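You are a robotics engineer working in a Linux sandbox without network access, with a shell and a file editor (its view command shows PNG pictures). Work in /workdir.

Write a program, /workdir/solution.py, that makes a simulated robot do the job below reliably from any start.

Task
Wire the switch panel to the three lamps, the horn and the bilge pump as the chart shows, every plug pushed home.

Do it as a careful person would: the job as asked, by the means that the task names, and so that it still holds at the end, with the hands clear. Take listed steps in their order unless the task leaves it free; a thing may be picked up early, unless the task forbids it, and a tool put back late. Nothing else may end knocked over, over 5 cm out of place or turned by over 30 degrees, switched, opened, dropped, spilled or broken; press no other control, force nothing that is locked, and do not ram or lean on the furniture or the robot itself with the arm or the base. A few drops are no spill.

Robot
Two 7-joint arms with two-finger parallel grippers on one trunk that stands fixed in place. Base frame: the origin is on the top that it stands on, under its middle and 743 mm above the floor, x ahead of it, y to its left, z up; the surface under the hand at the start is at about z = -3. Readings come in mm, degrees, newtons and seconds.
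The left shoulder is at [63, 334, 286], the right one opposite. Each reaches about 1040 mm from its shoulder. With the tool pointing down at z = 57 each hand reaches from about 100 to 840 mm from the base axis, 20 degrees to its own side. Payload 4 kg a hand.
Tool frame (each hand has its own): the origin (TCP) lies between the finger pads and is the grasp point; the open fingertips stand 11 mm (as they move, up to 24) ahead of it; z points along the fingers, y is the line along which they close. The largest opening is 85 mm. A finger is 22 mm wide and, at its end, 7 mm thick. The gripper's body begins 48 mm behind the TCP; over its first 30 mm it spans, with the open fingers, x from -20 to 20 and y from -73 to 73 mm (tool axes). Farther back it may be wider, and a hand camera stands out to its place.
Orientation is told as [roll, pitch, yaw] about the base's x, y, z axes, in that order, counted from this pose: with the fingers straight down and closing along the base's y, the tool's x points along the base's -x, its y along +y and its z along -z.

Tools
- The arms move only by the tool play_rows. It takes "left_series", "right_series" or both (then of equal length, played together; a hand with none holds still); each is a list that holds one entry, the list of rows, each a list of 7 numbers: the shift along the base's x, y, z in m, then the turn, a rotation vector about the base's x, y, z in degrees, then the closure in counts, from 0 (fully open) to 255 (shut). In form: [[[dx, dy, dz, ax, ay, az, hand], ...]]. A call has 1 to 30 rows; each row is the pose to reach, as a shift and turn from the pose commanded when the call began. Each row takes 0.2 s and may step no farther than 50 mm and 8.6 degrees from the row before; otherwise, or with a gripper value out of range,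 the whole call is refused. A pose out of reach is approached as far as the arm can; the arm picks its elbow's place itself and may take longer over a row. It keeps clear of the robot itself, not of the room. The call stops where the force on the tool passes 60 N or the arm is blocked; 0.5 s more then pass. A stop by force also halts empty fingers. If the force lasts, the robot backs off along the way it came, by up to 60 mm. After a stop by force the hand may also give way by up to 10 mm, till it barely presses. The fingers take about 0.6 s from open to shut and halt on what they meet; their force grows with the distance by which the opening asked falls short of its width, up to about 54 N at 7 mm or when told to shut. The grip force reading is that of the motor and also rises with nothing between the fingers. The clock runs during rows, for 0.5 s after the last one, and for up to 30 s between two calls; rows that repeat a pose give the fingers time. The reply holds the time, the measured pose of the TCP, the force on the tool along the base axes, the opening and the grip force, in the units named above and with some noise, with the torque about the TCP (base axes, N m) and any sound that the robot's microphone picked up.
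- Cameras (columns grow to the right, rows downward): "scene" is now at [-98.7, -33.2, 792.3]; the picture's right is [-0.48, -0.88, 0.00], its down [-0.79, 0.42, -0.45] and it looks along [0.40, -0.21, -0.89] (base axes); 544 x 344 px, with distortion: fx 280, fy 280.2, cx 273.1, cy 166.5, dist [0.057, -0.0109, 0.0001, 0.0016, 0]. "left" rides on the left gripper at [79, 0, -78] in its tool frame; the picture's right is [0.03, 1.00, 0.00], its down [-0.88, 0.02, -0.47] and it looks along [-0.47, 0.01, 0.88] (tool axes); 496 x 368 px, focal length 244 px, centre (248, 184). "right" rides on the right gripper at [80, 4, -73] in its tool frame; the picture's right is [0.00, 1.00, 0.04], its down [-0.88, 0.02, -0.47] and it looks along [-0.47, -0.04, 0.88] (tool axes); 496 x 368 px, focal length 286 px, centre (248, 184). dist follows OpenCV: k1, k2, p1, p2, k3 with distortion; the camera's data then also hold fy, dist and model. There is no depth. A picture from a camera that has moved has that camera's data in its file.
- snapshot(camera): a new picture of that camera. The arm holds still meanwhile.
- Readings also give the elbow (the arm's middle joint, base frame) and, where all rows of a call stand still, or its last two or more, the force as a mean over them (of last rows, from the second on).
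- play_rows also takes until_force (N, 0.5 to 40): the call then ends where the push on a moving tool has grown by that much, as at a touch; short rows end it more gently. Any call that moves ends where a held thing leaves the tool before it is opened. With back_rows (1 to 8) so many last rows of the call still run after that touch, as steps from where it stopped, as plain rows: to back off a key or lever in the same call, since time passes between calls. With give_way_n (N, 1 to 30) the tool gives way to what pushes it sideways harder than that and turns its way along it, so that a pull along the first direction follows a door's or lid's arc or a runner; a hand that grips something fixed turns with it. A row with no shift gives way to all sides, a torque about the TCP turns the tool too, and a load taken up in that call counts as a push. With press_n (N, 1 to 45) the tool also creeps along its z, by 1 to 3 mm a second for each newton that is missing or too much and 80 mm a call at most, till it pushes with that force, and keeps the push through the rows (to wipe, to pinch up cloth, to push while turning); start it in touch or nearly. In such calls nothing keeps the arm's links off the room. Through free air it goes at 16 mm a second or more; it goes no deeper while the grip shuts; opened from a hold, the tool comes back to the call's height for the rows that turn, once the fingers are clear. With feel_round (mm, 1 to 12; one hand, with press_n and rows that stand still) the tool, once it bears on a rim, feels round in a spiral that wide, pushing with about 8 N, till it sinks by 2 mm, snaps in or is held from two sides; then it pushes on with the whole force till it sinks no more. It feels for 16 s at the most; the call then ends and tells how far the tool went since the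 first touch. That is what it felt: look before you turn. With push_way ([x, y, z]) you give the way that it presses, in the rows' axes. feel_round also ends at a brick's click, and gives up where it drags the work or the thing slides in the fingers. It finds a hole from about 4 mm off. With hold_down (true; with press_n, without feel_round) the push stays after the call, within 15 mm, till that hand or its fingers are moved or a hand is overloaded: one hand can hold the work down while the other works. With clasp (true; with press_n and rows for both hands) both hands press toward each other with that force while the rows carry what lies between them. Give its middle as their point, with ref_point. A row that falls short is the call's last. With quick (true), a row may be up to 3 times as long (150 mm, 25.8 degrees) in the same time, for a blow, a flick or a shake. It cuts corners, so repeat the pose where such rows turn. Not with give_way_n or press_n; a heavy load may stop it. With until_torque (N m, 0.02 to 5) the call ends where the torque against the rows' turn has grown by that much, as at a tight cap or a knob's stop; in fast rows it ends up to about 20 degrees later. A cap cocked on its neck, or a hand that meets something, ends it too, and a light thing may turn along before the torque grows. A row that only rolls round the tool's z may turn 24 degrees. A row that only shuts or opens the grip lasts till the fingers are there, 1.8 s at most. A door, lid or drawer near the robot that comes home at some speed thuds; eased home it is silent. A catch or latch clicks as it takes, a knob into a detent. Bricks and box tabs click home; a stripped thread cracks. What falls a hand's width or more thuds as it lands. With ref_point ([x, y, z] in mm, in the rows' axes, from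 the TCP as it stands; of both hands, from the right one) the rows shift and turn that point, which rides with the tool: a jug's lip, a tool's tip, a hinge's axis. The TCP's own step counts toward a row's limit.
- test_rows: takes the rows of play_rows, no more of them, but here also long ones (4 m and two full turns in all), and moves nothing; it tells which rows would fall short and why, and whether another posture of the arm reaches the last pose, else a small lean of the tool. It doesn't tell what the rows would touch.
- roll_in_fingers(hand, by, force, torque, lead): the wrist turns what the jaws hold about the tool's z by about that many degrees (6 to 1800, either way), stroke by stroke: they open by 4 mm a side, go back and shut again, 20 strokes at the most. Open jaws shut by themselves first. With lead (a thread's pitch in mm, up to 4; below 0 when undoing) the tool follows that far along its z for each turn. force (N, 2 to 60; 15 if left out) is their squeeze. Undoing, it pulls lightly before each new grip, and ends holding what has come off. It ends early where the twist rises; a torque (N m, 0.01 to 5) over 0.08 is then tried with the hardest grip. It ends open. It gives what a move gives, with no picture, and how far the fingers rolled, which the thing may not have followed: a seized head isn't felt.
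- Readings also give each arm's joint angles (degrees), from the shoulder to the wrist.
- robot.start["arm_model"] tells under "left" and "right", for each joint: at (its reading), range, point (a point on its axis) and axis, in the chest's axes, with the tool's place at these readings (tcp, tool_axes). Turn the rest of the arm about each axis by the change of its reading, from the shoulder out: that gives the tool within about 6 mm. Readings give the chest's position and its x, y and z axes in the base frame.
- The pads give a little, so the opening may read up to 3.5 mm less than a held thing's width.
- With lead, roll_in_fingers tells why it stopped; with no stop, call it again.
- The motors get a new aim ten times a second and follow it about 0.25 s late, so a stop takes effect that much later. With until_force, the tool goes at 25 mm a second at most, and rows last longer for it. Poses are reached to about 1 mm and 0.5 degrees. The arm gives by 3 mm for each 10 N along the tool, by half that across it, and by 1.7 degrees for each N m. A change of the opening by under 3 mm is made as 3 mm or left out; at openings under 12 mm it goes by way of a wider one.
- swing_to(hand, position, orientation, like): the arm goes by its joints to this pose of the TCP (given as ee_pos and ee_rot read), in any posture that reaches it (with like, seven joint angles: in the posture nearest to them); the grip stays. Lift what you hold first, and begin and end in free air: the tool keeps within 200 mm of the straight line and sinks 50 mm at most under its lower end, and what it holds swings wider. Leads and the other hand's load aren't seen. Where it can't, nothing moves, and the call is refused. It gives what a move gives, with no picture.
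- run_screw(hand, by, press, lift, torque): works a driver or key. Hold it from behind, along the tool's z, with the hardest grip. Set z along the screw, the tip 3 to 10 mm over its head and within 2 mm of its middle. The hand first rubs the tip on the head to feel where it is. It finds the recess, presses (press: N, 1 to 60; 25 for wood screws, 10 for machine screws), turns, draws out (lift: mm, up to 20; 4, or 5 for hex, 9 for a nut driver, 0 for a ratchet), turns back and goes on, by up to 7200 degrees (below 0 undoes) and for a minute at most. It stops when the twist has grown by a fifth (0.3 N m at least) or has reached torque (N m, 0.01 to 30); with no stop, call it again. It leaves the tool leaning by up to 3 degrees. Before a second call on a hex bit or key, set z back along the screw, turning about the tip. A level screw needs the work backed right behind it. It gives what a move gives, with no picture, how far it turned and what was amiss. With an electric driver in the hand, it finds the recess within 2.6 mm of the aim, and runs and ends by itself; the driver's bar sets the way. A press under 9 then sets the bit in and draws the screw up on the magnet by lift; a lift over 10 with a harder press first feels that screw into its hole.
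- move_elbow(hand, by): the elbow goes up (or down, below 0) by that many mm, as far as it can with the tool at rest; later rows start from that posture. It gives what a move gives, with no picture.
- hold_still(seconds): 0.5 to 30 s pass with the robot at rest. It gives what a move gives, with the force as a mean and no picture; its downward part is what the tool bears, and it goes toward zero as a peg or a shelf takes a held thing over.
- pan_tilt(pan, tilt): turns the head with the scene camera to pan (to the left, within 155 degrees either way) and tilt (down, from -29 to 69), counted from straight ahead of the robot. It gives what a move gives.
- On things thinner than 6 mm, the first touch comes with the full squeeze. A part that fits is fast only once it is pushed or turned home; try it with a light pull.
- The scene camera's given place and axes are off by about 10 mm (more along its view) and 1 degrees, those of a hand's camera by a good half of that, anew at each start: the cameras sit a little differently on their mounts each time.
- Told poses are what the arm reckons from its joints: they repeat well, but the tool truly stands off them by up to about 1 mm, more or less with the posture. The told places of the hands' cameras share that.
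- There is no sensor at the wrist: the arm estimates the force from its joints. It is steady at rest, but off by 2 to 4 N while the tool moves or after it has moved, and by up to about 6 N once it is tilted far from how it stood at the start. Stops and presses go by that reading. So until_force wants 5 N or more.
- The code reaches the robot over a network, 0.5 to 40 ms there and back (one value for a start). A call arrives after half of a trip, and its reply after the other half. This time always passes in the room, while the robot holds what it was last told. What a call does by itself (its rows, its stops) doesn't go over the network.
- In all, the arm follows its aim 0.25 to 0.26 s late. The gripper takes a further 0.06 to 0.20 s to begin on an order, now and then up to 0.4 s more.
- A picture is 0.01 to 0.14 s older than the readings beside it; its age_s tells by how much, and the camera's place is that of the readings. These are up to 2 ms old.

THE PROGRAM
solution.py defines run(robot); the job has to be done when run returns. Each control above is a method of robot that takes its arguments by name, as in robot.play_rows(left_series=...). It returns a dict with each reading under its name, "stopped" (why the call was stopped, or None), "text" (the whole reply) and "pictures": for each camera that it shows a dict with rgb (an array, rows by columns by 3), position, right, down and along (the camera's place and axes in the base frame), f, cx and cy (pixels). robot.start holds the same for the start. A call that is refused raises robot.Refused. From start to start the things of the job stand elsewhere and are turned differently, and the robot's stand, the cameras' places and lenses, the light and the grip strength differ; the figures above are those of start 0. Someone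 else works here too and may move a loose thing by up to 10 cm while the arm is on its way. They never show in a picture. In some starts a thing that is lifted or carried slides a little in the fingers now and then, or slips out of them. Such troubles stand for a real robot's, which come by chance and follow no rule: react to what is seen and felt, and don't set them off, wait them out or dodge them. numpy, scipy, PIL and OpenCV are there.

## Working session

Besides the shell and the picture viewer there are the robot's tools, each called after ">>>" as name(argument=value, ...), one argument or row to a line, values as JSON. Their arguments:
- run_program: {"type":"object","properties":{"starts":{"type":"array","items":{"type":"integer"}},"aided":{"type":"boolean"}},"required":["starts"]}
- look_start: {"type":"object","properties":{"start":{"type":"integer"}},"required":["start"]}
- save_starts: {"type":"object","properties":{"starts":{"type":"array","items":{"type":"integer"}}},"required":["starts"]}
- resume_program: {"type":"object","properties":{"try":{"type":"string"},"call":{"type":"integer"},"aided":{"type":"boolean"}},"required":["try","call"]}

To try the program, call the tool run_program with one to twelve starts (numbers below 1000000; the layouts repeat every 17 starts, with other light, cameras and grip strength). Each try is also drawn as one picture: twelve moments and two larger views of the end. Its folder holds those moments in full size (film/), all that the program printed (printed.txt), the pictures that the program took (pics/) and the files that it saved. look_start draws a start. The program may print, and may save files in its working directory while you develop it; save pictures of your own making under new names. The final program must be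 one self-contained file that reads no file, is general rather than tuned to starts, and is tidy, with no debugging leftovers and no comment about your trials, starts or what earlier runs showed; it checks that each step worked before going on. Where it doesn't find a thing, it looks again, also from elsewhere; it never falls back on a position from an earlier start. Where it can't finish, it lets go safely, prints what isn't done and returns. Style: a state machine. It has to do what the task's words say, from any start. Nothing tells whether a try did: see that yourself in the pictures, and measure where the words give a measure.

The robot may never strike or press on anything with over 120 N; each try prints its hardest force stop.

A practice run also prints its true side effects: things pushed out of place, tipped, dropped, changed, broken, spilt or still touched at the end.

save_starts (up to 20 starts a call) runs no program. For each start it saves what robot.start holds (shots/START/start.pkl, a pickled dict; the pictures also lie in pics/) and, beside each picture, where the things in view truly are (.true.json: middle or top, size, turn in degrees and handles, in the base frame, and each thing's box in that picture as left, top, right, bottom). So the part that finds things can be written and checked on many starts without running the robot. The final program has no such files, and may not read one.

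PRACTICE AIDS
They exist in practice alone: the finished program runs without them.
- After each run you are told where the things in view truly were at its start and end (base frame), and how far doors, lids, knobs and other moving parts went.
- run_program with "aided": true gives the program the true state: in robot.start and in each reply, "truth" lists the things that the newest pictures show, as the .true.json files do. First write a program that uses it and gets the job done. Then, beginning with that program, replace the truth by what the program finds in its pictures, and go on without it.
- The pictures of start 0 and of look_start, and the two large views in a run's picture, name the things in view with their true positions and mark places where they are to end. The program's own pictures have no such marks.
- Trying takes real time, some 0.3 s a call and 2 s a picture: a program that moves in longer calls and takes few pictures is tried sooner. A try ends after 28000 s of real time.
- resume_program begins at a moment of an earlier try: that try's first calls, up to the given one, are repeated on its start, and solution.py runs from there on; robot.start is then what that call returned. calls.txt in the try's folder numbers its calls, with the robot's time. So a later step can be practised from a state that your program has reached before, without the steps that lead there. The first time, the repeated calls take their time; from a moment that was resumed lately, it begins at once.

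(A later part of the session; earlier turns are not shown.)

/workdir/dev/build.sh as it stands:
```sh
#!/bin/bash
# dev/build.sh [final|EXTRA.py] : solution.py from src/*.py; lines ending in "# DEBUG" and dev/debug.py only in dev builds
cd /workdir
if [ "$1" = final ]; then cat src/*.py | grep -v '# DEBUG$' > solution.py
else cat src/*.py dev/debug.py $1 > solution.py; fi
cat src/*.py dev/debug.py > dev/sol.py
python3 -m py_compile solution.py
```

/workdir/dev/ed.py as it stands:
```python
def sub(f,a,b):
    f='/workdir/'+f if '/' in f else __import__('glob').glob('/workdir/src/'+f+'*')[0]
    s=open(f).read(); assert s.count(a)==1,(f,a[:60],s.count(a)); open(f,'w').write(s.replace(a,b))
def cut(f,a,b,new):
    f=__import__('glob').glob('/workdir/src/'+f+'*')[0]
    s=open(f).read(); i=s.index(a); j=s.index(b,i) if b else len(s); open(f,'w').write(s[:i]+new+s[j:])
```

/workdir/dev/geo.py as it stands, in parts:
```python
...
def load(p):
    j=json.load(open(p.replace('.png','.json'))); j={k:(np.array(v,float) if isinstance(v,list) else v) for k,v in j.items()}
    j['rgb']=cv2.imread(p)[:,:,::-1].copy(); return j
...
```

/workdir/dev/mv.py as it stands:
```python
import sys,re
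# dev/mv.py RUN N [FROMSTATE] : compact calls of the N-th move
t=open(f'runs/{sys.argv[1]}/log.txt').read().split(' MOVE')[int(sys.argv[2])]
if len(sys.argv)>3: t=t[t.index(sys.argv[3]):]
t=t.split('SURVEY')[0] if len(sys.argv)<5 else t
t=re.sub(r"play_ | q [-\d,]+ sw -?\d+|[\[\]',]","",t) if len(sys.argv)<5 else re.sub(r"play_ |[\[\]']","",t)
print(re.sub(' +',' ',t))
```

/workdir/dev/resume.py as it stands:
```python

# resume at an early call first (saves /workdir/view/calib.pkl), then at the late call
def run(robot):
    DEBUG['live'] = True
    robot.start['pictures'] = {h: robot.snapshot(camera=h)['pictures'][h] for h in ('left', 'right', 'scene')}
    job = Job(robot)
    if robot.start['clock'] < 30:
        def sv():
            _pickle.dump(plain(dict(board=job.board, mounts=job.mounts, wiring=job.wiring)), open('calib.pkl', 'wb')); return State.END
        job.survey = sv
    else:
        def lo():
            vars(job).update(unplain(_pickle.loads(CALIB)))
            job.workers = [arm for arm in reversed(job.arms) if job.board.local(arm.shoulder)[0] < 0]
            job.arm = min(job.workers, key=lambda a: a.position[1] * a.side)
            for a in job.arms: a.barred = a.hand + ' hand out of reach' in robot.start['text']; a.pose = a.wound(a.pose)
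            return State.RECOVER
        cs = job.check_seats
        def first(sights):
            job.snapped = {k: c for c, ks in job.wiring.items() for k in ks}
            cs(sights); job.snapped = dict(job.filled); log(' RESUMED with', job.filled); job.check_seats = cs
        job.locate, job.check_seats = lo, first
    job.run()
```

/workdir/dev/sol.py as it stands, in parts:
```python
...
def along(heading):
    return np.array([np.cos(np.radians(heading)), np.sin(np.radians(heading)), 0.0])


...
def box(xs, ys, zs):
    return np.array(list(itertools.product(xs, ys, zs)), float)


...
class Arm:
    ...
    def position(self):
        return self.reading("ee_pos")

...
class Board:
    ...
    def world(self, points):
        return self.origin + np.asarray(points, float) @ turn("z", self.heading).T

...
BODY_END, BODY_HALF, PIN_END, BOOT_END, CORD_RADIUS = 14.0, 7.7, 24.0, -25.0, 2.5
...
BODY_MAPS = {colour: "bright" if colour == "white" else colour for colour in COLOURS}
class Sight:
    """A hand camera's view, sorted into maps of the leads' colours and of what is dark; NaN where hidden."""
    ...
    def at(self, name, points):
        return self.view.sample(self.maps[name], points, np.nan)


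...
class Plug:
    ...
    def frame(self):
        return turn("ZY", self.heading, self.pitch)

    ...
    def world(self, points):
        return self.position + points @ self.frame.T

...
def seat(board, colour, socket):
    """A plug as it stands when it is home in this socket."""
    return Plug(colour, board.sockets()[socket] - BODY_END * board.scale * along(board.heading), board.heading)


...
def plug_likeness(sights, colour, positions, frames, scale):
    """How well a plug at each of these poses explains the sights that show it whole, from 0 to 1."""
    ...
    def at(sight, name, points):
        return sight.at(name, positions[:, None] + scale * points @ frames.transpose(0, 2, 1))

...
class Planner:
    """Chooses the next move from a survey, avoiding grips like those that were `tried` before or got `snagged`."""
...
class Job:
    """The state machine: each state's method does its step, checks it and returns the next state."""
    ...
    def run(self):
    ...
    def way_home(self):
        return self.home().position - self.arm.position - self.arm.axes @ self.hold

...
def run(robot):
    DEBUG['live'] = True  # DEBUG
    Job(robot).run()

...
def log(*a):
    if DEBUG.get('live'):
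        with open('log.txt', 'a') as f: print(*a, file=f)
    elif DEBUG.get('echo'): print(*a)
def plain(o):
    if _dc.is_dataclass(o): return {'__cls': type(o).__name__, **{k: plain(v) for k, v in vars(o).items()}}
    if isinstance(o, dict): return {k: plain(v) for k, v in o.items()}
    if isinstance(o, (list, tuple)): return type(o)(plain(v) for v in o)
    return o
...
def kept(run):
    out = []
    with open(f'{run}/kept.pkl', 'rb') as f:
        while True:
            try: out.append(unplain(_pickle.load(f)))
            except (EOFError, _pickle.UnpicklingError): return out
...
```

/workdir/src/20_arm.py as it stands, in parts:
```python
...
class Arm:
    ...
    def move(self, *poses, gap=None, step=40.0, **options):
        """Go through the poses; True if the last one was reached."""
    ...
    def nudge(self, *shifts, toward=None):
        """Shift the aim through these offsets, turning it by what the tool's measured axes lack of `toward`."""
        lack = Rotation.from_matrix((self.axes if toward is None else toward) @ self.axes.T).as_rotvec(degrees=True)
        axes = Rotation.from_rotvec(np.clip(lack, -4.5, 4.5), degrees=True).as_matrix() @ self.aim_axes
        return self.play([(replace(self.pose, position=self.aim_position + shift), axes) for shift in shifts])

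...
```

```bash
cd /workdir && sed -n 175,262p src/60_plan.py; cat dev/replay.py
```

```text
            depth = depths[-1 if soft < 1 else 0]
            tcp = middle - depth * axes[:, 2]
            if hard > 0 and depth < finger_reach(width) + overreach:
                cost = (1.2 / (hard + 1) + 0.7 * ramp(soft, 4, -8) + 0.8 / left + 0.8 / right
                        + abs(offset - offsets[0]) / 15 + np.hypot(1.5 * lean[0], lean[1]) / 25
                        + self.bad_record(arm, tcp, plug.colour, width) + wrist_distance(arm.hand, tcp, axes) / 2000)
                grips.append(Grip(arm, plug, Pose(tcp, plug.heading, roll, pitch), gap, cost, width))
        return next((grip for grip in sorted(grips, key=lambda grip: grip.cost)
                     if not meets_board(self.board, grip.pose, grip.gap, self.filled) and arm.reaches(grip.pose)), None)

    def bad_record(self, arm, position, colour, width):
        """The cost of repeating a grip that has not helped; a snag counts less once its lead has been moved."""
        distances = [(np.linalg.norm(position - grip.pose.position), grip.arm) for grip in self.tried]
        latest = next((grip for grip in reversed(self.tried) if grip.plug.colour == colour), None)
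        snags = [grip for grip in self.snagged if grip.plug.colour == colour and grip.width == width]
        return (sum((1.5 * (distance < 5) + (distance < 30)) * (1 if by is arm else 0.6) for distance, by in distances)
                + sum(3 if grip is latest else 1 for grip in snags))

    def best_grip(self, arm, plug, width, offsets, obstacles, suits=lambda pitch: True):
        """The grip with the least lean that the arm reaches and whose pitch suits what is to follow."""
        def free(lean):
            poses = [carrying(plug, (offset, 0, GRIP_DEPTH + 2), *lean) for offset in (min(offsets), max(offsets))]
            return any(arm.reaches(pose) and not meets_board(self.board, pose, width + 5) for pose in poses)

        leans = (lean for lean in LEANS if suits(lean[1]) and free(lean))
        grips = (self.placement(arm, plug, width, offsets, lean, obstacles) for lean in itertools.islice(leans, 3))
        return min(filter(None, grips), key=lambda grip: grip.cost, default=None)

    def blockers(self, socket, plug):
        """The other loose plugs that lie under a socket's plug."""
        place = (-25, self.board.socket_ys()[socket])
        return [other for other in self.survey.plugs
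                if other is not plug and (np.abs(self.board.local(other.position)[:2] - place) < (40, 34)).all()]

    def in_the_way(self, colour):
        """The loose plugs that a lead would bury if it were wired now."""
        return [end for end in self.ends
                if end.colour != colour and self.outside_loop(colour, end.position) < LOOP_MARGIN]

    def loops_round(self, plug):
        """The wired leads whose loops enclose a plug or piece of cord, but for those that its lead was laid over."""
        order = list(self.filled.values())
        later = order[order.index(plug.colour):] if plug.colour in order else order
        cords = {colour: self.board.local(self.cords[colour]) - self.board.local(plug.position) for colour in later
                 if self.count(colour) == 2 and self.outside_loop(colour, plug.position) < LOOP_MARGIN}
        return {colour for colour, cord in cords.items() if ((cord[:, 0] < 0) & (np.abs(cord[:, 1]) < 6)).sum() > 3}

    def spans(self, colour, socket):
        """Whether a socket lies between the two sockets of a lead."""
        ys = self.board.socket_ys()
        return np.prod(ys[list(self.wiring[colour])] - ys[socket]) < 0

    def fenced_in(self, plug):
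        """Whether a plug lies under a wired lead's loop which it or its twin has yet to leave."""
        sockets = set(self.wiring[plug.colour]) - set(self.filled)
        return not all(self.spans(colour, socket) for colour in self.loops_round(plug) for socket in sockets)

    def buried(self, plug):
        return self.covered(plug) or self.fenced_in(plug)

    def order_cost(self, plug, socket):
        """How much it hinders the rest of the job to take this plug to this socket now."""
        ys = self.board.socket_ys()
        other_socket = sum(self.wiring[plug.colour]) - socket
        for place, cost in ((socket, -12.0), (other_socket, np.inf)):
            if sits_in(self.board, plug, place):
                return cost
        cost = 8.0 * len(self.blockers(socket, plug)) + 6.0 * self.fenced_in(plug) + 20.0 * self.covered(plug)
        if other_socket in self.filled:
            return cost - 6
        twin = next((end for end in self.ends if end.colour == plug.colour and end is not plug), None)
        if twin is None or self.buried(twin) or self.fenced_in(plug):
            cost += 12.0
        if twin:
            # The cord must not cross itself, and the twin must not end up under this plug.
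            side = np.sign(ys[socket] - ys[other_socket])
            ahead = plug.frame[:, 0] + twin.frame[:, 0] + 0.5 * along(self.board.heading)
            cost += 5.0 * ramp(np.cross(ahead, plug.position - twin.position)[2] * side, 20, -20)
            cost += 5.0 * ramp((ys[socket] - self.board.local(twin.position)[1]) * side, 130, 20)
        crossed = sum((self.outside_loop(plug.colour, cord) < 0).sum() > 20
                      for colour, cord in self.cords.items() if colour != plug.colour and not self.count(colour))
        return cost + crossed + 9.0 * len(self.in_the_way(plug.colour))

    def wiring_moves(self, plug, obstacles):
        width, hold = 2 * BODY_HALF * self.board.scale, (FIRM_OFFSETS[0], 0, GRIP_DEPTH)
        for socket, arm in itertools.product(set(self.wiring[plug.colour]) - set(self.filled), self.arms):
            target = seat(self.board, plug.colour, socket)
            rolls = functools.cache(functools.partial(roll_at, arm, self.board, target, hold))
import sys,pickle,time;sys.path.insert(0,'dev')
from sol import *
import sol
from types import SimpleNamespace as NS
_C={}
def planner(run,i,**over):
    if run not in _C: _C[run]=[k for k in kept('runs/'+run) if k['tag']=='survey']
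    k={**_C[run][i],**over};b=k['board']
    rig=Rig(NS(start=pickle.load(open('shots/0/start.pkl','rb'))));arms=[Arm(rig,h) for h in k['workers']]
    O=[Sight(v,b) for v in k['views']]
    return Planner(Survey(O,b,[seat(b,c,s) for s,c in k['filled'].items()]),arms,k['wiring'],k['filled'],*[[replace(g,arm=next(a for a in arms if a.hand==g.arm)) for g in k.get(n,[])] for n in ('tried','snagged')]),k
if __name__=='__main__':
    for a in sys.argv[1:]:
        r,i=a.split(':');P,k=planner(r,int(i));t=time.time();P.next_move(P.arms[0]);print(a,'%.1fs'%(time.time()-t),sorted(k['filled']),len(P.survey.plugs))
        for m in sorted(DEBUG['moves'],key=lambda m:m.cost)[:2]:print('   ',sol._M(P.board,m))
```

```bash
cd /workdir && python3 - <<'EOF'
import sys,pickle; sys.path.insert(0,'dev')
from sol import *
k=[k for k in kept('runs/044_start620808') if k['tag']=='survey'][0]
pickle.dump(plain({n:k[n] for n in ('board','mounts','wiring')}),open('view/calib.pkl','wb'))
EOF
cp dev/resume.py /tmp/resume.py; python3 -c "print('CALIB =', open('view/calib.pkl','rb').read()); print('MOST_SURVEYS=2')" >> /tmp/resume.py; dev/build.sh /tmp/resume.py; python3 dev/mv.py 044_start620808 6 | tail -3
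```

```text
 #241 t387.2 l 490.1 -22.3 44.3 -0.1 -0.4 -83.4 F 1.3 -0.4 2.9 g 23.9 
 #242 t390.1 l 490.8 -22.2 102.8 0.0 -0.4 -83.4 F 1.4 0.5 0.1 g 23.9 until_force 
```

>>> resume_program(
  try="044_start620808",
  call=242,
)

```text
start 620808: the program ran to its end; ended at 513 s after 84 calls; force stops 0; side effects: none; picture: runs/045_start620808/film.png
truly, at the start (base frame, mm): red lead middle [727.0, 118.0, -6.0]; red plug middle [719.0, 10.0, -2.0], turned 148.0 degrees; red plug middle [680.0, 39.0, -2.0], turned 138.0 degrees; yellow lead middle [825.0, 286.0, -6.0]; yellow plug middle [826.0, 171.0, -2.0], turned 168.0 degrees; yellow plug middle [738.0, 218.0, -2.0], turned 144.0 degrees; white lead middle [293.0, 75.0, -6.0]; white plug middle [395.0, 68.0, -2.0], turned -111.0 degrees; white plug middle [360.0, -28.0, -2.0], turned -127.0 degrees; brown lead middle [179.0, 122.0, -6.0]; brown plug middle [228.0, 22.0, -2.0], turned -166.0 degrees; brown plug middle [142.0, 17.0, -2.0], turned 176.0 degrees; green lead middle [517.0, 134.0, -6.0]; green plug middle [626.0, 72.0, -2.0], turned -134.0 degrees; green plug middle [490.0, 16.0, -2.0], turned -177.0 degrees; wiring chart middle [577.0, -254.0, 132.0], turned -170.0 degrees
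truly, at the end (base frame, mm): red lead middle [715.0, 70.0, 15.0]; red plug middle [862.0, 16.0, 28.0], turned -172.0 degrees; red plug middle [587.0, -16.0, 27.0], turned -175.0 degrees; yellow lead middle [825.0, 286.0, -6.0]; yellow plug middle [826.0, 171.0, -2.0], turned 168.0 degrees; yellow plug middle [738.0, 218.0, -2.0], turned 144.0 degrees; white lead middle [581.0, 75.0, 13.0]; white plug middle [684.0, -5.0, 27.0], turned -173.0 degrees; white plug middle [491.0, -27.0, 29.0], turned -174.0 degrees; brown lead middle [179.0, 122.0, -6.0]; brown plug middle [228.0, 22.0, -2.0], turned -166.0 degrees; brown plug middle [142.0, 17.0, -2.0], turned 176.0 degrees; green lead middle [289.0, 42.0, 8.0]; green plug middle [395.0, -38.0, 27.0], turned -173.0 degrees; green plug middle [203.0, -60.0, 27.0], turned -175.0 degrees; wiring chart middle [577.0, -254.0, 132.0], turned -170.0 degrees
Not wired: yellow, brown. Last setback: None.
```

```bash
cd /workdir && python3 dev/mv.py 045_start620808 1 PUSH | cut -c1-130; grep -E 'MOVE|TROUBLE|way left' runs/045_start620808/log.txt | cut -c1-120 | awk '/way left/{printf " |%s", substr($0,10); next}{printf "\n%s",$0}'
```

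```text
PUSH
 #29 t442.2 l 200.9 -48.9 44.3 0.3 0.5 -83.4 F 0.7 10.2 0.9 g 15.3 
 #30 t443.1 l 201.3 -49.4 44.0 -0.4 0.2 -83.8 F -0.7 13.8 1.3 g 15.3 
 #31 t444.0 l 201.0 -51.1 44.4 0.1 0.6 -83.2 F -0.2 19.7 1.6 g 15.3 
 #32 t444.9 l 201.6 -53.5 44.0 -0.1 0.4 -83.7 F -2.4 24.7 2.3 g 15.3 {heard: snap}
 #33 t445.8 l 201.7 -54.6 44.2 0.1 0.1 -83.6 F 1.1 -1.2 -1.4 g 15.3 
 way left 2.7 snap
 hole -2.7 0.5 -0.6
RELEASE
 #34 t446.9 l 201.8 -53.7 44.1 0.1 0.1 -83.6 F 2.0 -0.2 0.3 g 23.9 
 #35 t449.8 l 201.4 -53.6 102.9 0.1 0.0 -83.6 F 1.5 -1.9 -0.5 g 23.9 until_force 


 MOVE 0.6 l g(-195,85,8 h18 p0 L0.91) w15 a-4 g29 r0 p0 c0.6 -> 9 | 9.4 {} | 2.7 snap
 MOVE -5.5 l g(-178,-101,8 h83 p0 L0.91) w15 a-4 g29 r0 p0 c0.5 -> 4 | 8.7 {} | 1.7 snap
```

```bash
cd /workdir && cat > dev/inject_weak.py <<'EOF'

_press, _push = Job.press, Job.push
def _weak_push(self):
    self.first = True
    return _push(self)
def _weak_press(self, limit, give):
    if limit > 40 and getattr(self, 'first', False) and not (WEAK_BUT_3 and self.move.socket == 3):
        self.first = False
        inward = along(self.board.heading)
        for _ in range(8):
            if self.way_home() @ inward < 6.4 or (self.arm.force - self.idle_force) @ inward < -19 or 'snap' in self.rig.sounds: break
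            self.arm.nudge(1.5 * inward, toward=self.straight)
        return
    return _press(self, limit, give)
Job.press, Job.push = _weak_press, _weak_push
WEAK_BUT_3 = False
EOF
cp dev/resume.py /tmp/resume.py; cat dev/inject_weak.py >> /tmp/resume.py; python3 -c "print('CALIB =', open('view/calib.pkl','rb').read())" >> /tmp/resume.py; cat >> /tmp/resume.py <<'EOF'
WEAK_BUT_3 = True
_oc = Planner.order_cost
Planner.order_cost = lambda self, plug, socket: _oc(self, plug, socket) - 1.0 * (socket == 3)
EOF
dev/build.sh /tmp/resume.py; cat > dev/pushes.sh <<'EOF'
#!/bin/bash
# dev/pushes.sh RUNDIR : one line per move with its push attempts
grep -E 'MOVE|TROUBLE|way left' /workdir/runs/$1/log.txt | sed -E 's/ w[0-9]+ a.* (r-?[0-9]+) .*c[0-9.]+ / \1 /; s/\([^)]*\)//g; s/ \{\}//' | awk '/way left/{printf " |%s", substr($0,10); next}{printf "\n%s",$0}'; echo
EOF
chmod +x dev/pushes.sh
```

```text
(no output)
```

>>> resume_program(
  try="044_start620808",
  call=242,
)

```text
start 620808: the program ran to its end; ended at 763 s after 246 calls; force stops 0; side effects: none; picture: runs/046_start620808/film.png
truly, at the start (base frame, mm): red lead middle [727.0, 118.0, -6.0]; red plug middle [719.0, 10.0, -2.0], turned 148.0 degrees; red plug middle [680.0, 39.0, -2.0], turned 138.0 degrees; yellow lead middle [825.0, 286.0, -6.0]; yellow plug middle [826.0, 171.0, -2.0], turned 168.0 degrees; yellow plug middle [738.0, 218.0, -2.0], turned 144.0 degrees; white lead middle [293.0, 75.0, -6.0]; white plug middle [395.0, 68.0, -2.0], turned -111.0 degrees; white plug middle [360.0, -28.0, -2.0], turned -127.0 degrees; brown lead middle [179.0, 122.0, -6.0]; brown plug middle [228.0, 22.0, -2.0], turned -166.0 degrees; brown plug middle [142.0, 17.0,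 -2.0], turned 176.0 degrees; green lead middle [517.0, 134.0, -6.0]; green plug middle [626.0, 72.0, -2.0], turned -134.0 degrees; green plug middle [490.0, 16.0, -2.0], turned -177.0 degrees; wiring chart middle [577.0, -254.0, 132.0], turned -170.0 degrees
truly, at the end (base frame, mm): red lead middle [715.0, 69.0, 15.0]; red plug middle [862.0, 16.0, 28.0], turned -172.0 degrees; red plug middle [587.0, -16.0, 27.0], turned -175.0 degrees; yellow lead middle [647.0, 76.0, 14.0]; yellow plug middle [774.0, 5.0, 28.0], turned -173.0 degrees; yellow plug middle [539.0, -21.0, 27.0], turned -176.0 degrees; white lead middle [581.0, 75.0, 9.0]; white plug middle [684.0, -5.0, 27.0], turned -173.0 degrees; white plug middle [491.0, -27.0, 28.0], turned -175.0 degrees; brown lead middle [312.0, 49.0, 1.0]; brown plug middle [262.0, -21.0, -2.0], turned 134.0 degrees; brown plug middle [297.0, -50.0, 27.0], turned -173.0 degrees; green lead middle [290.0, 42.0, 8.0]; green plug middle [395.0, -38.0, 27.0], turned -173.0 degrees; green plug middle [203.0, -60.0, 27.0], turned -175.0 degrees; wiring chart middle [577.0, -254.0, 132.0], turned -170.0 degrees
All five leads are wired.
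```

```bash
cd /workdir && R=$(ls runs | tail -1); python3 dev/mv.py $R 1 PUSH | cut -c1-110; dev/pushes.sh $R
```

```text
PUSH
 #29 t442.4 l 200.7 -47.9 44.6 0.1 0.3 -83.6 F 0.9 8.0 2.4 g 15.3 
 #30 t443.2 l 200.4 -48.0 44.3 0.0 0.0 -83.0 F 0.7 10.3 3.2 g 15.3 
 #31 t443.9 l 201.0 -48.3 44.6 0.0 0.1 -83.4 F 0.5 11.5 4.6 g 15.3 
 #32 t444.6 l 201.2 -48.2 44.6 -0.1 0.0 -83.9 F -0.2 14.0 5.1 g 15.3 
 #33 t445.3 l 201.3 -48.9 44.4 -0.2 0.0 -83.4 F -0.5 16.3 6.7 g 15.3 
 #34 t446.0 l 201.3 -49.0 44.5 -0.1 0.2 -83.3 F -0.6 19.1 7.8 g 15.3 
 #35 t446.7 l 201.2 -50.1 44.9 0.3 0.4 -83.8 F -1.6 19.1 7.2 g 15.3 
 #36 t447.4 l 200.9 -51.9 44.6 0.1 -0.1 -83.3 F -0.8 18.7 8.1 g 15.3 
 #37 t448.3 l 201.4 -52.3 44.5 0.1 -0.3 -83.2 F 1.3 -0.8 2.0 g 15.3 
 way left 4.3 
 #38 t449.6 l 201.4 -52.5 44.7 0.2 0.1 -83.3 F 1.4 -0.8 1.9 g 15.3 
 #39 t450.8 move_ l 201.4 -52.4 44.8 0.2 0.1 -83.3 F 0.4 -0.5 2.0 g 15.3 
 way left brace r0 sw55/54 40N {}
 #40 t452.1 l 201.6 -52.4 44.7 0.2 0.1 -83.7 F 2.3 -0.5 1.5 g 15.3 
 #41 t453.0 l 201.7 -52.5 44.9 0.1 0.5 -83.9 F 0.2 7.1 4.1 g 15.3 
 #42 t453.9 l 201.6 -52.6 44.9 -0.1 0.5 -83.4 F -1.6 14.1 5.1 g 15.3 
 #43 t454.9 l 201.5 -52.8 45.3 0.1 0.8 -83.7 F -2.9 22.6 6.0 g 15.3 
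 #44 t455.8 l 201.3 -52.8 45.2 0.2 0.6 -83.3 F -2.6 27.9 3.7 g 15.3 
 #45 t456.7 l 201.4 -54.3 44.9 0.1 0.1 -83.5 F -5.2 35.6 2.8 g 15.3 {heard: snap}
 #46 t457.6 l 201.5 -54.3 44.9 -0.1 0.1 -83.5 F 1.3 -1.0 1.0 g 15.3 
 way left 2.5 snap
 hole -2.5 0.3 0.5
RELEASE
 #47 t458.7 l 201.5 -54.3 44.9 -0.1 0.1 -83.5 F 1.1 -1.1 1.1 g 23.9 
 #48 t461.5 l 201.6 -54.5 103.4 -0.1 0.0 -83.4 F -1.6 -0.6 0.9 g 23.9 until_force 


 MOVE 0.6 l g r0 -> 9 | 8.9 | 4.3  | brace r0 sw55/54 40N | 2.5 snap
 MOVE -5.5 l g r0 -> 4 | 7.9 | 6.4  | brace r24 sw55/54 40N | 1.8 snap
 MOVE -5.5 l b r0 -> 8 | 9.2 | 8.1  | brace r12 sw55/55 40N | felt | 3.0 snap
 MOVE 0.7 l y r0 -> 1 | 9.9 | 7.4  | brace r-18 sw25/29 39N | felt | 2.8 snap
 MOVE -4.6 l y r0 -> 6 | 8.9 | 8.7  | brace r18 sw25/30 37N | felt | 1.8 snap
```

```bash
cd /workdir; grep RESUMED runs/046*/log.txt; sed -n 56,161p src/50_leads.py
```

```text
 RESUMED with {0: 'red', 5: 'red', 2: 'white', 7: 'white', 3: 'brown', 8: 'brown'}
    @property
    def frame(self):
        return turn("ZY", self.heading, self.pitch)

    @property
    def boot(self):
        return self.position + BOOT_END * self.frame[:, 0]

    def world(self, points):
        return self.position + points @ self.frame.T

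    def solids(self, half):
        """The body, this wide to either side, and the line of its pin and boot, as generous convex solids."""
        return [self.world(box((-18, 18), (-half, half), (-half, half))), self.world(box((-36, 28), (-6, 6), (-6, 6)))]

    def surface(self):
        """Points on the body's edges and along the boot and the pin."""
        body = box(np.linspace(-BODY_END, BODY_END, 9), (-BODY_HALF, BODY_HALF), (-BODY_HALF, BODY_HALF))
        return self.world(np.vstack([body, box(np.linspace(BOOT_END, PIN_END, 13), (-3, 3), (0,))]))


def seat(board, colour, socket):
    """A plug as it stands when it is home in this socket."""
    return Plug(colour, board.sockets()[socket] - BODY_END * board.scale * along(board.heading), board.heading)


def sits_in(board, plug, socket):
    """Whether a plug is so near to its seat that its pin is in the hole."""
    home = seat(board, plug.colour, socket)
    return np.linalg.norm(home.position - plug.position) < 12 and abs(wrap(home.heading - plug.heading)) < 25


def is_missing(sights, plug):
    """Whether sights show the place of a plug and none of them shows its colour there."""
    top = plug.world(box((-8, -4, 0, 4, 8), (-3, 0, 3), (BODY_HALF,)))[None]
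    return np.fmax.reduce([sight.at(BODY_MAPS[plug.colour], top).mean() for sight in sights]) < 0.2


def plug_likeness(sights, colour, positions, frames, scale):
    """How well a plug at each of these poses explains the sights that show it whole, from 0 to 1."""
    body = BODY_MAPS[colour]
    steps = np.linspace(-3.5, 3.5, 8)
    weights = -steps * np.exp(-steps ** 2 / 6)
    weights /= weights.clip(0).sum()
    rim = np.vstack([box((-10, -5, 0, 5, 10), (-BODY_HALF, BODY_HALF), (7,)), box((BODY_END,), (-4.5, 4.5), (7,)),
                     box((-BODY_END,), (-1.5, 1.5), (6,))])
    outward = np.where(np.abs(rim[:, :1]) == BODY_END, np.sign(rim) * (1, 0, 0), np.sign(rim) * (0, 1, 0))
    top, stub = box((-9, -3, 3, 9), (-4, 0, 4), (BODY_HALF,)), box((-28, -32), (-6.5, 0, 6.5), (1,))
    boot = box((-18.5, -20, -21.5), (-1, 1), (2,))
    total, count = np.zeros(len(positions)), np.zeros(len(positions))

    def at(sight, name, points):
        return sight.at(name, positions[:, None] + scale * points @ frames.transpose(0, 2, 1))

    for sight in sights:
        camera = ((sight.view.position - positions)[:, None] @ frames)[:, 0]
        edges = np.repeat(rim[None], len(positions), axis=0)
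        if colour != "white":  # Only the top of a white plug stands out from the table.
            edges[:, :-2, 2] *= np.where(((camera[:, None] - rim) * outward).sum(axis=-1) > 0, -1, 1)[:, :-2]
        across = (edges[:, :, None] + steps[:, None] * outward[:, None]).reshape(len(positions), -1, 3)
        contrast = at(sight, body, across).reshape(len(positions), -1, len(steps)) @ weights
        cord = at(sight, colour, stub).reshape(-1, 2, 3).mean(axis=1)
        likeness = (0.4 * contrast.mean(axis=1) + 0.25 * at(sight, body, top).mean(axis=1)
                    + 0.25 * at(sight, "dark", boot).mean(axis=1) + 0.1 * (cord.max(axis=1) - 2 * cord.min(axis=1)))
        weight = np.isfinite(likeness) / (camera ** 2).sum(axis=-1)
        total, count = total + weight * np.nan_to_num(likeness), count + weight
    return total / (count + 1e-12)


def fit_plug(sights, board, guess, steps=(2.0, 2.0, 2.0, 8.0, 6.0)):
    """The plug's pose near a guess; it lies flat on the table unless the sights show otherwise."""
    rest = board.origin[2] + BODY_HALF * board.scale

    def plug_at(p):
        return replace(guess, position=guess.position + turn("z", guess.heading) @ p[:3],
                       heading=guess.heading + p[3], pitch=guess.pitch + p[4])

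    def score(p):
        plug = plug_at(p)
        lift, tilt = plug.position[2] - rest, abs(np.sin(np.radians(plug.pitch))) * BODY_END
        intrusion = max(tilt - lift, board.local(plug.boot)[0], 0)
        return (plug_likeness(sights, plug.colour, plug.position[None], plug.frame[None], board.scale)[0]
                - 0.03 * np.tanh(abs(lift) / 3) - 0.03 * np.tanh(tilt / 3) - 0.05 * intrusion)

    best, likeness = climb(score, np.zeros(5), steps, 4)
    return replace(plug_at(best), likeness=likeness)


def refit_plug(sights, board, guess):
    """The pose of a plug that was seen before; its cord may hold its tail up, so that it stands on its pin."""
    propped = replace(guess, position=guess.world(np.array([-3.0, 0.0, 6.0])), pitch=20.0)
    return max((fit_plug(sights, board, start) for start in (guess, propped)), key=lambda fit: fit.likeness)


def stand_out(sights, board, plug):
    """How far the sights show a plug behind its seat."""
    return (plug.position - fit_plug(sights, board, plug, (4.0, 0, 0, 0, 0)).position) @ plug.frame[:, 0]


def fit_cord(sight, guess):
    """A piece of cord, given in the form of a plug, shifted sideways to where a close sight shows it."""
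    sides = np.arange(-9.0, 10.0)
    profile = np.nan_to_num(sight.at(guess.colour, guess.world(box((-6, 0, 6), sides, (0,))).reshape(3, -1, 3)))
    side = np.clip((profile * sides).sum() / (profile.sum() + 1), -4, 4)
    return replace(guess, position=guess.position + side * guess.frame[:, 1], likeness=min(profile.sum() / 6, 1))
```

```bash
cd /workdir && nproc && cat > dev/t_miss.py <<'EOF'
import sys,glob,pickle; sys.path.insert(0,'/workdir/dev')
from sol import *
from multiprocessing import Pool
def one(run):
    cv2.setNumThreads(1); out=[]
    for i,k in enumerate(k for k in kept(run) if k['tag']=='survey'):
        b=k['board']; O=[Sight(v,b) for v in k['views'][:4]]
        for c,ss in k['wiring'].items():
            for s in ss:
                p=seat(b,c,s); top=p.world(box((-8,-4,0,4,8),(-3,0,3),(BODY_HALF,)))[None]; boot=p.world(box((-18.5,-20,-21.5),(-1,1),(2,)))[None]
                out.append((run[14:],i,c,s,s in k['filled'],[o.at(BODY_MAPS[c],top).mean() for o in O],[o.at('dark',boot).mean() for o in O],plug_likeness(O,c,p.position[None],p.frame[None],b.scale)[0]))
    return out
if __name__=='__main__':
    with Pool(4) as P: R=sum(P.map(one,sorted(glob.glob('/workdir/runs/04[04]_*')+glob.glob('/workdir/runs/038_*'))),[])
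    pickle.dump(R,open('/workdir/view/miss.pkl','wb'))
EOF
time python3 dev/t_miss.py; python3 - <<'EOF'
import pickle,numpy as np,collections,warnings
warnings.simplefilter('ignore')
np.set_printoptions(precision=2,suppress=True,linewidth=200)
R=pickle.load(open('/workdir/view/miss.pkl','rb'))
for c in ('red','yellow','white','brown','green'):
    for f in (True,False):
        X=[r for r in R if r[2]==c and r[4]==f]; q=[0,1,5] if f else [90,97,99,100]
        print(c,f,len(X),'top',np.nanpercentile([np.nanmax(r[5]) for r in X],q),'dark',np.nanpercentile([np.nanmax(r[6]) for r in X],q),'like',np.percentile([r[7] for r in X],q))
print(collections.Counter((r[0],r[2]) for r in R if not r[4] and np.nanmax(r[5])>=0.2).most_common(12))
EOF
```

```text
2
red True 740 top [0.94 0.98 1.  ] dark [0.15 0.25 0.46] like [0.   0.48 0.6 ]
red False 422 top [0.   0.02 0.04 1.  ] dark [0.   0.17 0.49 0.69] like [0.   0.01 0.03 0.71]
yellow True 394 top [1. 1. 1.] dark [0.38 0.45 0.53] like [0.53 0.57 0.63]
yellow False 768 top [0.19 0.25 0.28 0.31] dark [0.   0.05 0.16 0.49] like [0.05 0.06 0.09 0.13]
white True 462 top [0.93 0.97 1.  ] dark [0.5  0.66 0.78] like [0.6  0.65 0.71]
white False 700 top [0.   0.   0.02 0.07] dark [0.   0.03 0.19 0.67] like [0.   0.01 0.06 0.12]
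brown True 594 top [0.98 1.   1.  ] dark [0.52 0.71 0.81] like [0.53 0.63 0.7 ]
brown False 568 top [0.3  0.39 1.   1.  ] dark [0.03 0.35 0.99 1.  ] like [0.08 0.11 0.61 0.66]
green True 424 top [0.89 1.   1.  ] dark [0.51 0.66 0.73] like [0.   0.   0.66]
green False 738 top [0. 0. 0. 0.] dark [0.04 0.41 0.56 0.77] like [0.   0.03 0.04 0.07]
[(('044_start620808', 'brown'), 37), (('038_start69900', 'yellow'), 19), (('044_start798664', 'brown'), 18), (('040_start86786', 'yellow'), 17), (('038_start68070', 'brown'), 13), (('038_start69850', 'brown'), 13), (('044_start49415', 'yellow'), 13), (('038_start68017', 'brown'), 12), (('044_start472155', 'brown'), 10), (('038_start68040', 'brown'), 9), (('040_start86734', 'yellow'), 9), (('038_start69802', 'brown'), 8)]
real	0m35.138s
user	1m4.470s
sys	0m2.430s
```

```bash
cd /workdir && python3 - <<'EOF'
import pickle,numpy as np,warnings,sys
warnings.simplefilter('ignore')
R=pickle.load(open('/workdir/view/miss.pkl','rb'))
print([(r[0][4:],r[1],r[2][0],r[3],round(float(np.nanmax(r[5])),2)) for r in R if not r[4] and np.nanmax(r[5])>=0.38])
sys.path.insert(0,'dev')
from ed import *
sub('50','''for sight in sights]) < 0.2''','''for sight in sights]) < 0.6''')
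EOF
dev/build.sh dev/inject_weak.py
```

```text
[('start69802', 19, 'r', 5, 1.0), ('start69802', 20, 'r', 5, 1.0), ('start620808', 17, 'b', 3, 1.0), ('start620808', 18, 'b', 3, 1.0), ('start620808', 19, 'b', 3, 1.0), ('start620808', 20, 'b', 3, 1.0), ('start620808', 21, 'b', 3, 1.0), ('start620808', 22, 'b', 3, 1.0), ('start620808', 23, 'b', 3, 1.0), ('start620808', 24, 'b', 3, 1.0), ('start620808', 25, 'b', 3, 1.0), ('start620808', 26, 'b', 3, 1.0), ('start620808', 27, 'b', 3, 1.0), ('start620808', 28, 'b', 3, 1.0), ('start798664', 0, 'b', 3, 0.38), ('start798664', 1, 'b', 3, 0.38), ('start798664', 2, 'b', 3, 0.39), ('start798664', 3, 'b', 3, 0.39), ('start798664', 4, 'b', 3, 0.39), ('start798664', 4, 'b', 8, 0.38), ('start798664', 5, 'b', 3, 0.39), ('start798664', 6, 'b', 3, 0.39), ('start798664', 7, 'b', 3, 0.39), ('start798664', 8, 'b', 3, 0.39), ('start798664', 9, 'b', 3, 0.38), ('start798664', 10, 'b', 3, 0.38)]
```

>>> run_program(
  starts=[620808,68065,339610,213816],
)

```text
start 620808: the program ran to its end; ended at 891 s after 576 calls; force stops 0; side effects: none; picture: runs/047_start620808/film.png
truly, at the start (base frame, mm): red lead middle [727.0, 118.0, -6.0]; red plug middle [719.0, 10.0, -2.0], turned 148.0 degrees; red plug middle [680.0, 39.0, -2.0], turned 138.0 degrees; yellow lead middle [825.0, 286.0, -6.0]; yellow plug middle [826.0, 171.0, -2.0], turned 168.0 degrees; yellow plug middle [738.0, 218.0, -2.0], turned 144.0 degrees; white lead middle [293.0, 75.0, -6.0]; white plug middle [395.0, 68.0, -2.0], turned -111.0 degrees; white plug middle [360.0, -28.0, -2.0], turned -127.0 degrees; brown lead middle [179.0, 122.0, -6.0]; brown plug middle [228.0, 22.0, -2.0], turned -166.0 degrees; brown plug middle [142.0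, 17.0, -2.0], turned 176.0 degrees; green lead middle [517.0, 134.0, -6.0]; green plug middle [626.0, 72.0, -2.0], turned -134.0 degrees; green plug middle [490.0, 16.0, -2.0], turned -177.0 degrees; wiring chart middle [577.0, -254.0, 132.0], turned -170.0 degrees
truly, at the end (base frame, mm): red lead middle [716.0, 69.0, 13.0]; red plug middle [863.0, 16.0, 27.0], turned -171.0 degrees; red plug middle [587.0, -16.0, 27.0], turned -176.0 degrees; yellow lead middle [647.0, 75.0, 15.0]; yellow plug middle [774.0, 5.0, 27.0], turned -173.0 degrees; yellow plug middle [539.0, -22.0, 27.0], turned -174.0 degrees; white lead middle [580.0, 76.0, 11.0]; white plug middle [684.0, -5.0, 27.0], turned -172.0 degrees; white plug middle [491.0, -27.0, 27.0], turned -175.0 degrees; brown lead middle [362.0, 56.0, 10.0]; brown plug middle [443.0, -33.0, 27.0], turned -173.0 degrees; brown plug middle [297.0, -49.0, 27.0], turned -174.0 degrees; green lead middle [290.0, 43.0, 11.0]; green plug middle [395.0, -38.0, 28.0], turned -173.0 degrees; green plug middle [203.0, -60.0, 27.0], turned -175.0 degrees; wiring chart middle [577.0, -254.0, 132.0], turned -170.0 degrees
All five leads are wired.

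start 68065: the program ran to its end; ended at 1055 s after 674 calls; force stops 0; side effects: none; picture: runs/047_start68065/film.png
truly, at the start (base frame, mm): red lead middle [514.0, 113.0, -1.0]; red plug middle [593.0, 58.0, 1.0], turned -144.0 degrees; red plug middle [568.0, 27.0, 3.0], turned -156.0 degrees; yellow lead middle [781.0, 231.0, -3.0]; yellow plug middle [742.0, 142.0, 1.0], turned 134.0 degrees; yellow plug middle [683.0, 169.0, 1.0], turned 134.0 degrees; white lead middle [297.0, 83.0, -2.0]; white plug middle [395.0, 33.0, 1.0], turned -131.0 degrees; white plug middle [347.0, -12.0, 1.0], turned -128.0 degrees; brown lead middle [210.0, 82.0, -3.0]; brown plug middle [255.0, -11.0, 1.0], turned -170.0 degrees; brown plug middle [195.0, -27.0, 1.0], turned -178.0 degrees; green lead middle [458.0, 85.0, -2.0]; green plug middle [504.0, -11.0, 1.0], turned -152.0 degrees; green plug middle [435.0, -19.0, 1.0], turned 178.0 degrees; wiring chart middle [551.0, -272.0, 155.0], turned -174.0 degrees
truly, at the end (base frame, mm): red lead middle [655.0, 42.0, 31.0]; red plug middle [814.0, 2.0, 31.0], turned -171.0 degrees; red plug middle [542.0, -26.0, 30.0], turned -176.0 degrees; yellow lead middle [600.0, 67.0, 27.0]; yellow plug middle [726.0, -8.0, 31.0], turned -174.0 degrees; yellow plug middle [493.0, -30.0, 32.0], turned -177.0 degrees; white lead middle [520.0, 45.0, 26.0]; white plug middle [637.0, -17.0, 31.0], turned -175.0 degrees; white plug middle [442.0, -36.0, 31.0], turned -174.0 degrees; brown lead middle [312.0, 49.0, 12.0]; brown plug middle [393.0, -41.0, 31.0], turned -173.0 degrees; brown plug middle [249.0, -56.0, 31.0], turned -175.0 degrees; green lead middle [216.0, 15.0, 16.0]; green plug middle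 [343.0, -46.0, 31.0], turned -170.0 degrees; green plug middle [154.0, -65.0, 31.0], turned -174.0 degrees; wiring chart middle [551.0, -272.0, 155.0], turned -174.0 degrees
All five leads are wired.

start 339610: the program ran to its end; ended at 920 s after 597 calls; force stops 0; side effects: none; picture: runs/047_start339610/film.png
truly, at the start (base frame, mm): red lead middle [287.0, 215.0, 2.0]; red plug middle [383.0, 262.0, 7.0], turned -81.0 degrees; red plug middle [393.0, 198.0, 7.0], turned -81.0 degrees; yellow lead middle [181.0, 335.0, 2.0]; yellow plug middle [286.0, 364.0, 7.0], turned -94.0 degrees; yellow plug middle [277.0, 303.0, 7.0], turned -77.0 degrees; white lead middle [262.0, -69.0, 2.0]; white plug middle [359.0, -15.0, 7.0], turned -70.0 degrees; white plug middle [360.0, -62.0, 7.0], turned -66.0 degrees; brown lead middle [224.0, -210.0, 2.0]; brown plug middle [343.0, -187.0, 7.0], turned -90.0 degrees; brown plug middle [304.0, -271.0, 7.0], turned -106.0 degrees; green lead middle [235.0, 104.0, 2.0]; green plug middle [356.0, 121.0, 7.0], turned -92.0 degrees; green plug middle [306.0, 33.0, 7.0], turned -121.0 degrees; wiring chart middle [654.0, 102.0, 148.0], turned -90.0 degrees
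truly, at the end (base frame, mm): red lead middle [349.0, 280.0, 23.0]; red plug middle [420.0, 418.0, 36.0], turned -89.0 degrees; red plug middle [418.0, 140.0, 36.0], turned -91.0 degrees; yellow lead middle [335.0, 211.0, 23.0]; yellow plug middle [420.0, 328.0, 36.0], turned -90.0 degrees; yellow plug middle [418.0, 92.0, 36.0], turned -91.0 degrees; white lead middle [327.0, 143.0, 17.0]; white plug middle [419.0, 238.0, 36.0], turned -89.0 degrees; white plug middle [418.0, 44.0, 36.0], turned -91.0 degrees; brown lead middle [320.0, -81.0, 19.0]; brown plug middle [417.0, -5.0, 36.0], turned -89.0 degrees; brown plug middle [416.0, -151.0, 37.0], turned -91.0 degrees; green lead middle [347.0, -147.0, 27.0]; green plug middle [417.0, -53.0, 36.0], turned -90.0 degrees; green plug middle [416.0, -246.0, 36.0], turned -91.0 degrees
All five leads are wired.

start 213816: the program ran to its end; ended at 1145 s after 729 calls; force stops 0; side effects: none; picture: runs/047_start213816/film.png
truly, at the start (base frame, mm): red lead middle [275.0, 178.0, 0.0]; red plug middle [361.0, 149.0, 2.0], turned -133.0 degrees; red plug middle [347.0, 85.0, 2.0], turned -128.0 degrees; yellow lead middle [292.0, 272.0, -1.0]; yellow plug middle [394.0, 303.0, 2.0], turned -94.0 degrees; yellow plug middle [392.0, 237.0, 2.0], turned -89.0 degrees; white lead middle [252.0, -54.0, -1.0]; white plug middle [358.0, -103.0, 2.0], turned -126.0 degrees; white plug middle [305.0, -129.0, 2.0], turned -121.0 degrees; brown lead middle [242.0, -189.0, -2.0]; brown plug middle [339.0, -242.0, 2.0], turned -143.0 degrees; brown plug middle [269.0, -297.0, 2.0], turned -143.0 degrees; green lead middle [242.0, -23.0, -1.0]; green plug middle [317.0, 42.0, 2.0], turned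 -73.0 degrees; green plug middle [357.0, -18.0, 2.0], turned -72.0 degrees; wiring chart middle [677.0, -85.0, 141.0], turned -103.0 degrees
truly, at the end (base frame, mm): red lead middle [410.0, 197.0, 14.0]; red plug middle [501.0, 323.0, 30.0], turned -99.0 degrees; red plug middle [452.0, 47.0, 30.0], turned -102.0 degrees; yellow lead middle [384.0, 133.0, 14.0]; yellow plug middle [486.0, 235.0, 30.0], turned -100.0 degrees; yellow plug middle [444.0, 1.0, 30.0], turned -102.0 degrees; white lead middle [376.0, 47.0, 27.0]; white plug middle [470.0, 146.0, 30.0], turned -99.0 degrees; white plug middle [435.0, -46.0, 30.0], turned -100.0 degrees; brown lead middle [319.0, -148.0, 12.0]; brown plug middle [427.0, -92.0, 30.0], turned -100.0 degrees; brown plug middle [401.0, -238.0, 30.0], turned -100.0 degrees; green lead middle [312.0, -218.0, 16.0]; green plug middle [419.0, -137.0, 31.0], turned -100.0 degrees; green plug middle [385.0, -331.0, 30.0], turned -101.0 degrees
All five leads are wired.
```

```bash
cd /workdir && for R in $(ls runs | tail -4); do echo $R; dev/pushes.sh $R; done
```

```text
047_start213816

 MOVE 3.9 l y r0 -> y | under 0.14
 MOVE 3.2 l y r0 -> y | under 0.09
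 MOVE 0.5 l r r0 -> 5 | 7.4 | 6.4  | brace r0 sw55/59 42N | 1.1 snap
 MOVE -5.5 l r r0 -> 0 | 7.5 | 6.3  | brace r0 sw30/32 42N | 0.8 snap
 MOVE 4.8 l w r0 -> w | under 0.00
 MOVE 4.1 l w r0 -> w | under 0.32
 MOVE 3.6 l g r0 -> g | under 0.05
 MOVE 0.5 r b r0 -> 3 | 8.4 | 6.0  | brace r0 sw25/25 44N | 1.6 snap
 MOVE -5.3 r b r-4 -> 8 | 8.4 | 6.3  | brace r0 sw35/37 42N | 1.8 snap
 MOVE 4.7 r y r0 -> y
 MOVE 0.6 r y r0 -> 1 | 6.3 | 6.3  | brace r6 sw30/31 42N | 0.1 snap
 MOVE -5.3 r y r0 -> 6 | 8.4 | 7.0  | brace r24 sw50/51 42N | felt | 1.4 snap
 MOVE 4.8 r g r0 -> g | under 0.12
 MOVE 0.7 r w r-4 -> 7 | 6.8 | 5.6  | brace r18 sw45/46 41N | 0.1 snap
 MOVE -4.9 r w r0 -> 2 | 7.0 | 6.3  | brace r0 sw25/26 41N | 0.9 snap
 MOVE 5.1 r g r0 -> g
 MOVE 8.4 r g r0 -> g
 MOVE 0.6 r g r0 -> 9 | 7.9 | 5.9  | brace r-0 sw40/39 43N | 1.3 snap
 MOVE -4.8 r g r0 -> 4 | 8.7 | 7.8  | brace r0 sw30/31 42N | felt | 2.2 snap
047_start339610

 MOVE 3.9 l g r0 -> g | under 0.00
 MOVE 0.5 l r r0 -> 5 | 7.6 | 5.9  | brace r-0 sw55/56 42N | 1.1 snap
 MOVE -5.5 l r r0 -> 0 | 7.4 | 6.2  | brace r0 sw30/31 44N | 1.1 snap
 MOVE 0.6 l w r0 -> 7 | 8.1 | 7.8  | brace r-0 sw40/44 39N | felt | 0.9 snap
 MOVE -5.4 l w r0 -> 2 | 6.6 | 6.0  | brace r0 sw25/28 41N | -0.1 snap
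 MOVE 0.7 l b r0 -> 3 | 8.1 | 5.5  | brace r-0 sw25/28 40N | 1.2 snap
 MOVE -5.4 l b r0 -> 8 | 9.5 | 7.1  | brace r-12 sw30/33 42N | felt | 2.4 snap
 MOVE 0.7 r y r0 -> 1 | 7.8 | 5.5  | brace r6 sw25/28 41N | -0.2 snap
 MOVE -4.8 l y r4 -> 6 | 6.5 | 6.2  | brace r-0 sw45/46 42N | 0.4 snap
 MOVE 5.1 l g r0 -> g
 MOVE 0.5 l g r0 -> 9 | 8.0 | 7.0  | brace r-18 sw35/37 42N | felt | 1.4 snap
 MOVE -5.0 l g r0 -> 4 | 8.8 | 6.9  | brace r-6 sw30/30 42N | felt | 1.7 snap
047_start620808

 MOVE 3.9 l g r0 -> g | under 0.05
 MOVE 0.7 l r r0 -> 0 | 8.8 | 8.6  | brace r-12 sw25/55 34N | felt | 1.9 snap
 MOVE -4.0 l r r0 -> 5 | 8.4 | 6.3  | brace r33 sw25/31 34N | 1.9 snap
 MOVE 3.9 l g r0 -> g | under 0.16
 MOVE 0.6 l w r0 -> 7 | 6.6 | 5.3  | brace r0 sw35/40 40N | -0.0 snap
 MOVE -4.4 l w r0 -> 2 | 8.2 | 6.2  | brace r-24 sw30/33 37N | 1.0 snap
 MOVE 0.5 l b r0 -> 3 | 8.9 | 6.5  | brace r24 sw55/54 36N | felt | 1.2 snap
 MOVE -5.5 l b r0 -> 8 | 8.1 | 4.9  | brace r12 sw55/55 41N | 1.9 snap
 MOVE 0.6 l g r0 -> 9 | 8.3 | 5.5  | brace r0 sw55/56 41N | 1.8 snap
 MOVE -4.8 l g r0 -> 4 | 7.3 | 6.2  | brace r24 sw55/53 40N | 1.0 snap
 MOVE 0.7 l y r0 -> 1 | 8.7 | 7.1  | brace r-18 sw25/27 40N | felt | 1.7 snap
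 MOVE -4.6 l y r0 -> 6 | 8.4 | 6.8  | brace r18 sw25/30 37N | felt | 1.5 snap
047_start68065

 MOVE 1.7 l r r0 -> 5 | 7.8 | 6.3  | brace r24 sw25/33 37N | 1.2 snap
 MOVE -0.8 l r r0 -> r
 MOVE -4.7 l r r0 -> 0 | 8.7 | 6.5  | brace r-18 sw25/30 40N | felt | 2.1 snap
 MOVE 1.6 l w r0 -> 7 | 8.4 | 8.1  | brace r-6 sw30/33 40N | felt | 1.2 snap
 MOVE -5.4 l w r0 -> 2 | 8.4 | 7.0  | brace r-24 sw30/33 35N | felt | 1.6 snap
 MOVE 0.6 l b r0 -> 3 | 8.8 | 5.9  | brace r24 sw55/39 39N | 1.9 snap
 MOVE -5.5 l b r0 -> 8 | 9.5 | 9.1  | brace r6 sw60/58 41N | felt | 2.0 snap
 MOVE 0.6 l g r0 -> 9
TROUBLE the cord holds the plug back | under 0.13
 MOVE 5.7 l g r0 -> g
 MOVE 5.8 l g r0 -> g
 MOVE 0.7 l y r0 -> 1 | 9.5 | 9.4  | brace r-24 sw30/32 38N | felt | 2.7 snap
 MOVE -5.0 l y r0 -> 6 | 7.4 | 7.2  | brace r9 sw25/31 40N | felt | 3.5  | -0.5 snap
 MOVE 2.2 l g r0 -> 9 | 8.7 | 5.8  | brace r-0 sw55/55 41N | 1.2 snap
 MOVE -4.1 l g r0 -> 4 | 8.8 | 7.4  | brace r18 sw60/58 40N | felt | 5.9  | 2.5 snap
```

```bash
cd /workdir && dev/build.sh final && awk 'length>120{print FILENAME": "FNR}' solution.py; grep -n -i "debug\|log(\|keep(\|truth\|open(\|pickle\|ELBOW_BRACED" solution.py; python3 -m pyflakes solution.py 2>&1 | head; wc -l solution.py; mkdir -p old/v13 && cp -r src solution.py old/v13/; grep -n "    def push" -A22 solution.py; python3 -c "
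import random
random.seed(48)
print([17*random.randrange(1000,58000)+l for l in (14,2,4,8,9,10,11,12,15,0,6,13)])"
```

```text
755:    return np.log((rgb[..., ::2] + 0.02) / (rgb[..., 1:2] + 0.02))
python3.13: No module named pyflakes
1878 solution.py
1803:    def push(self):
1804-        """Push the plug till it snaps home: straight, then braced and feeling round, then leaning if it lies askew."""
1805-        arm, inward, straight = self.arm, along(self.board.heading), self.straight
1806-        for attempt, lean in enumerate((0, 0, -5, -10, 5)):
1807-            outside = self.way_home() @ inward > PIN_SUNK
1808-            if outside and attempt > 1 or not self.holding():
1809-                break
1810-            if attempt == 1:
1811-                straight = self.brace()
1812-                if outside:
1813-                    arm.feel_round(inward)
1814-            self.straight = straight @ turn("y", lean)
1815-            if attempt:
1816-                arm.pivot(self.board.sockets()[self.move.socket], self.straight)
1817-            self.press(46, 0.2)
1818-            arm.relax()
1819-            if "snap" in self.rig.sounds:
1820-                return State.RELEASE
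1821-        raise Trouble(f"the {self.move.grip.plug.colour} plug did not snap home")
1822-
1823-    def release(self):
1824-        """Let go of the plug that is home."""
1825-        self.snapped[self.move.socket] = self.filled[self.move.socket] = self.move.grip.plug.colour
[627722, 368443, 163935, 637457, 809736, 612809, 353747, 900672, 579987, 231693, 812334, 865942]
```

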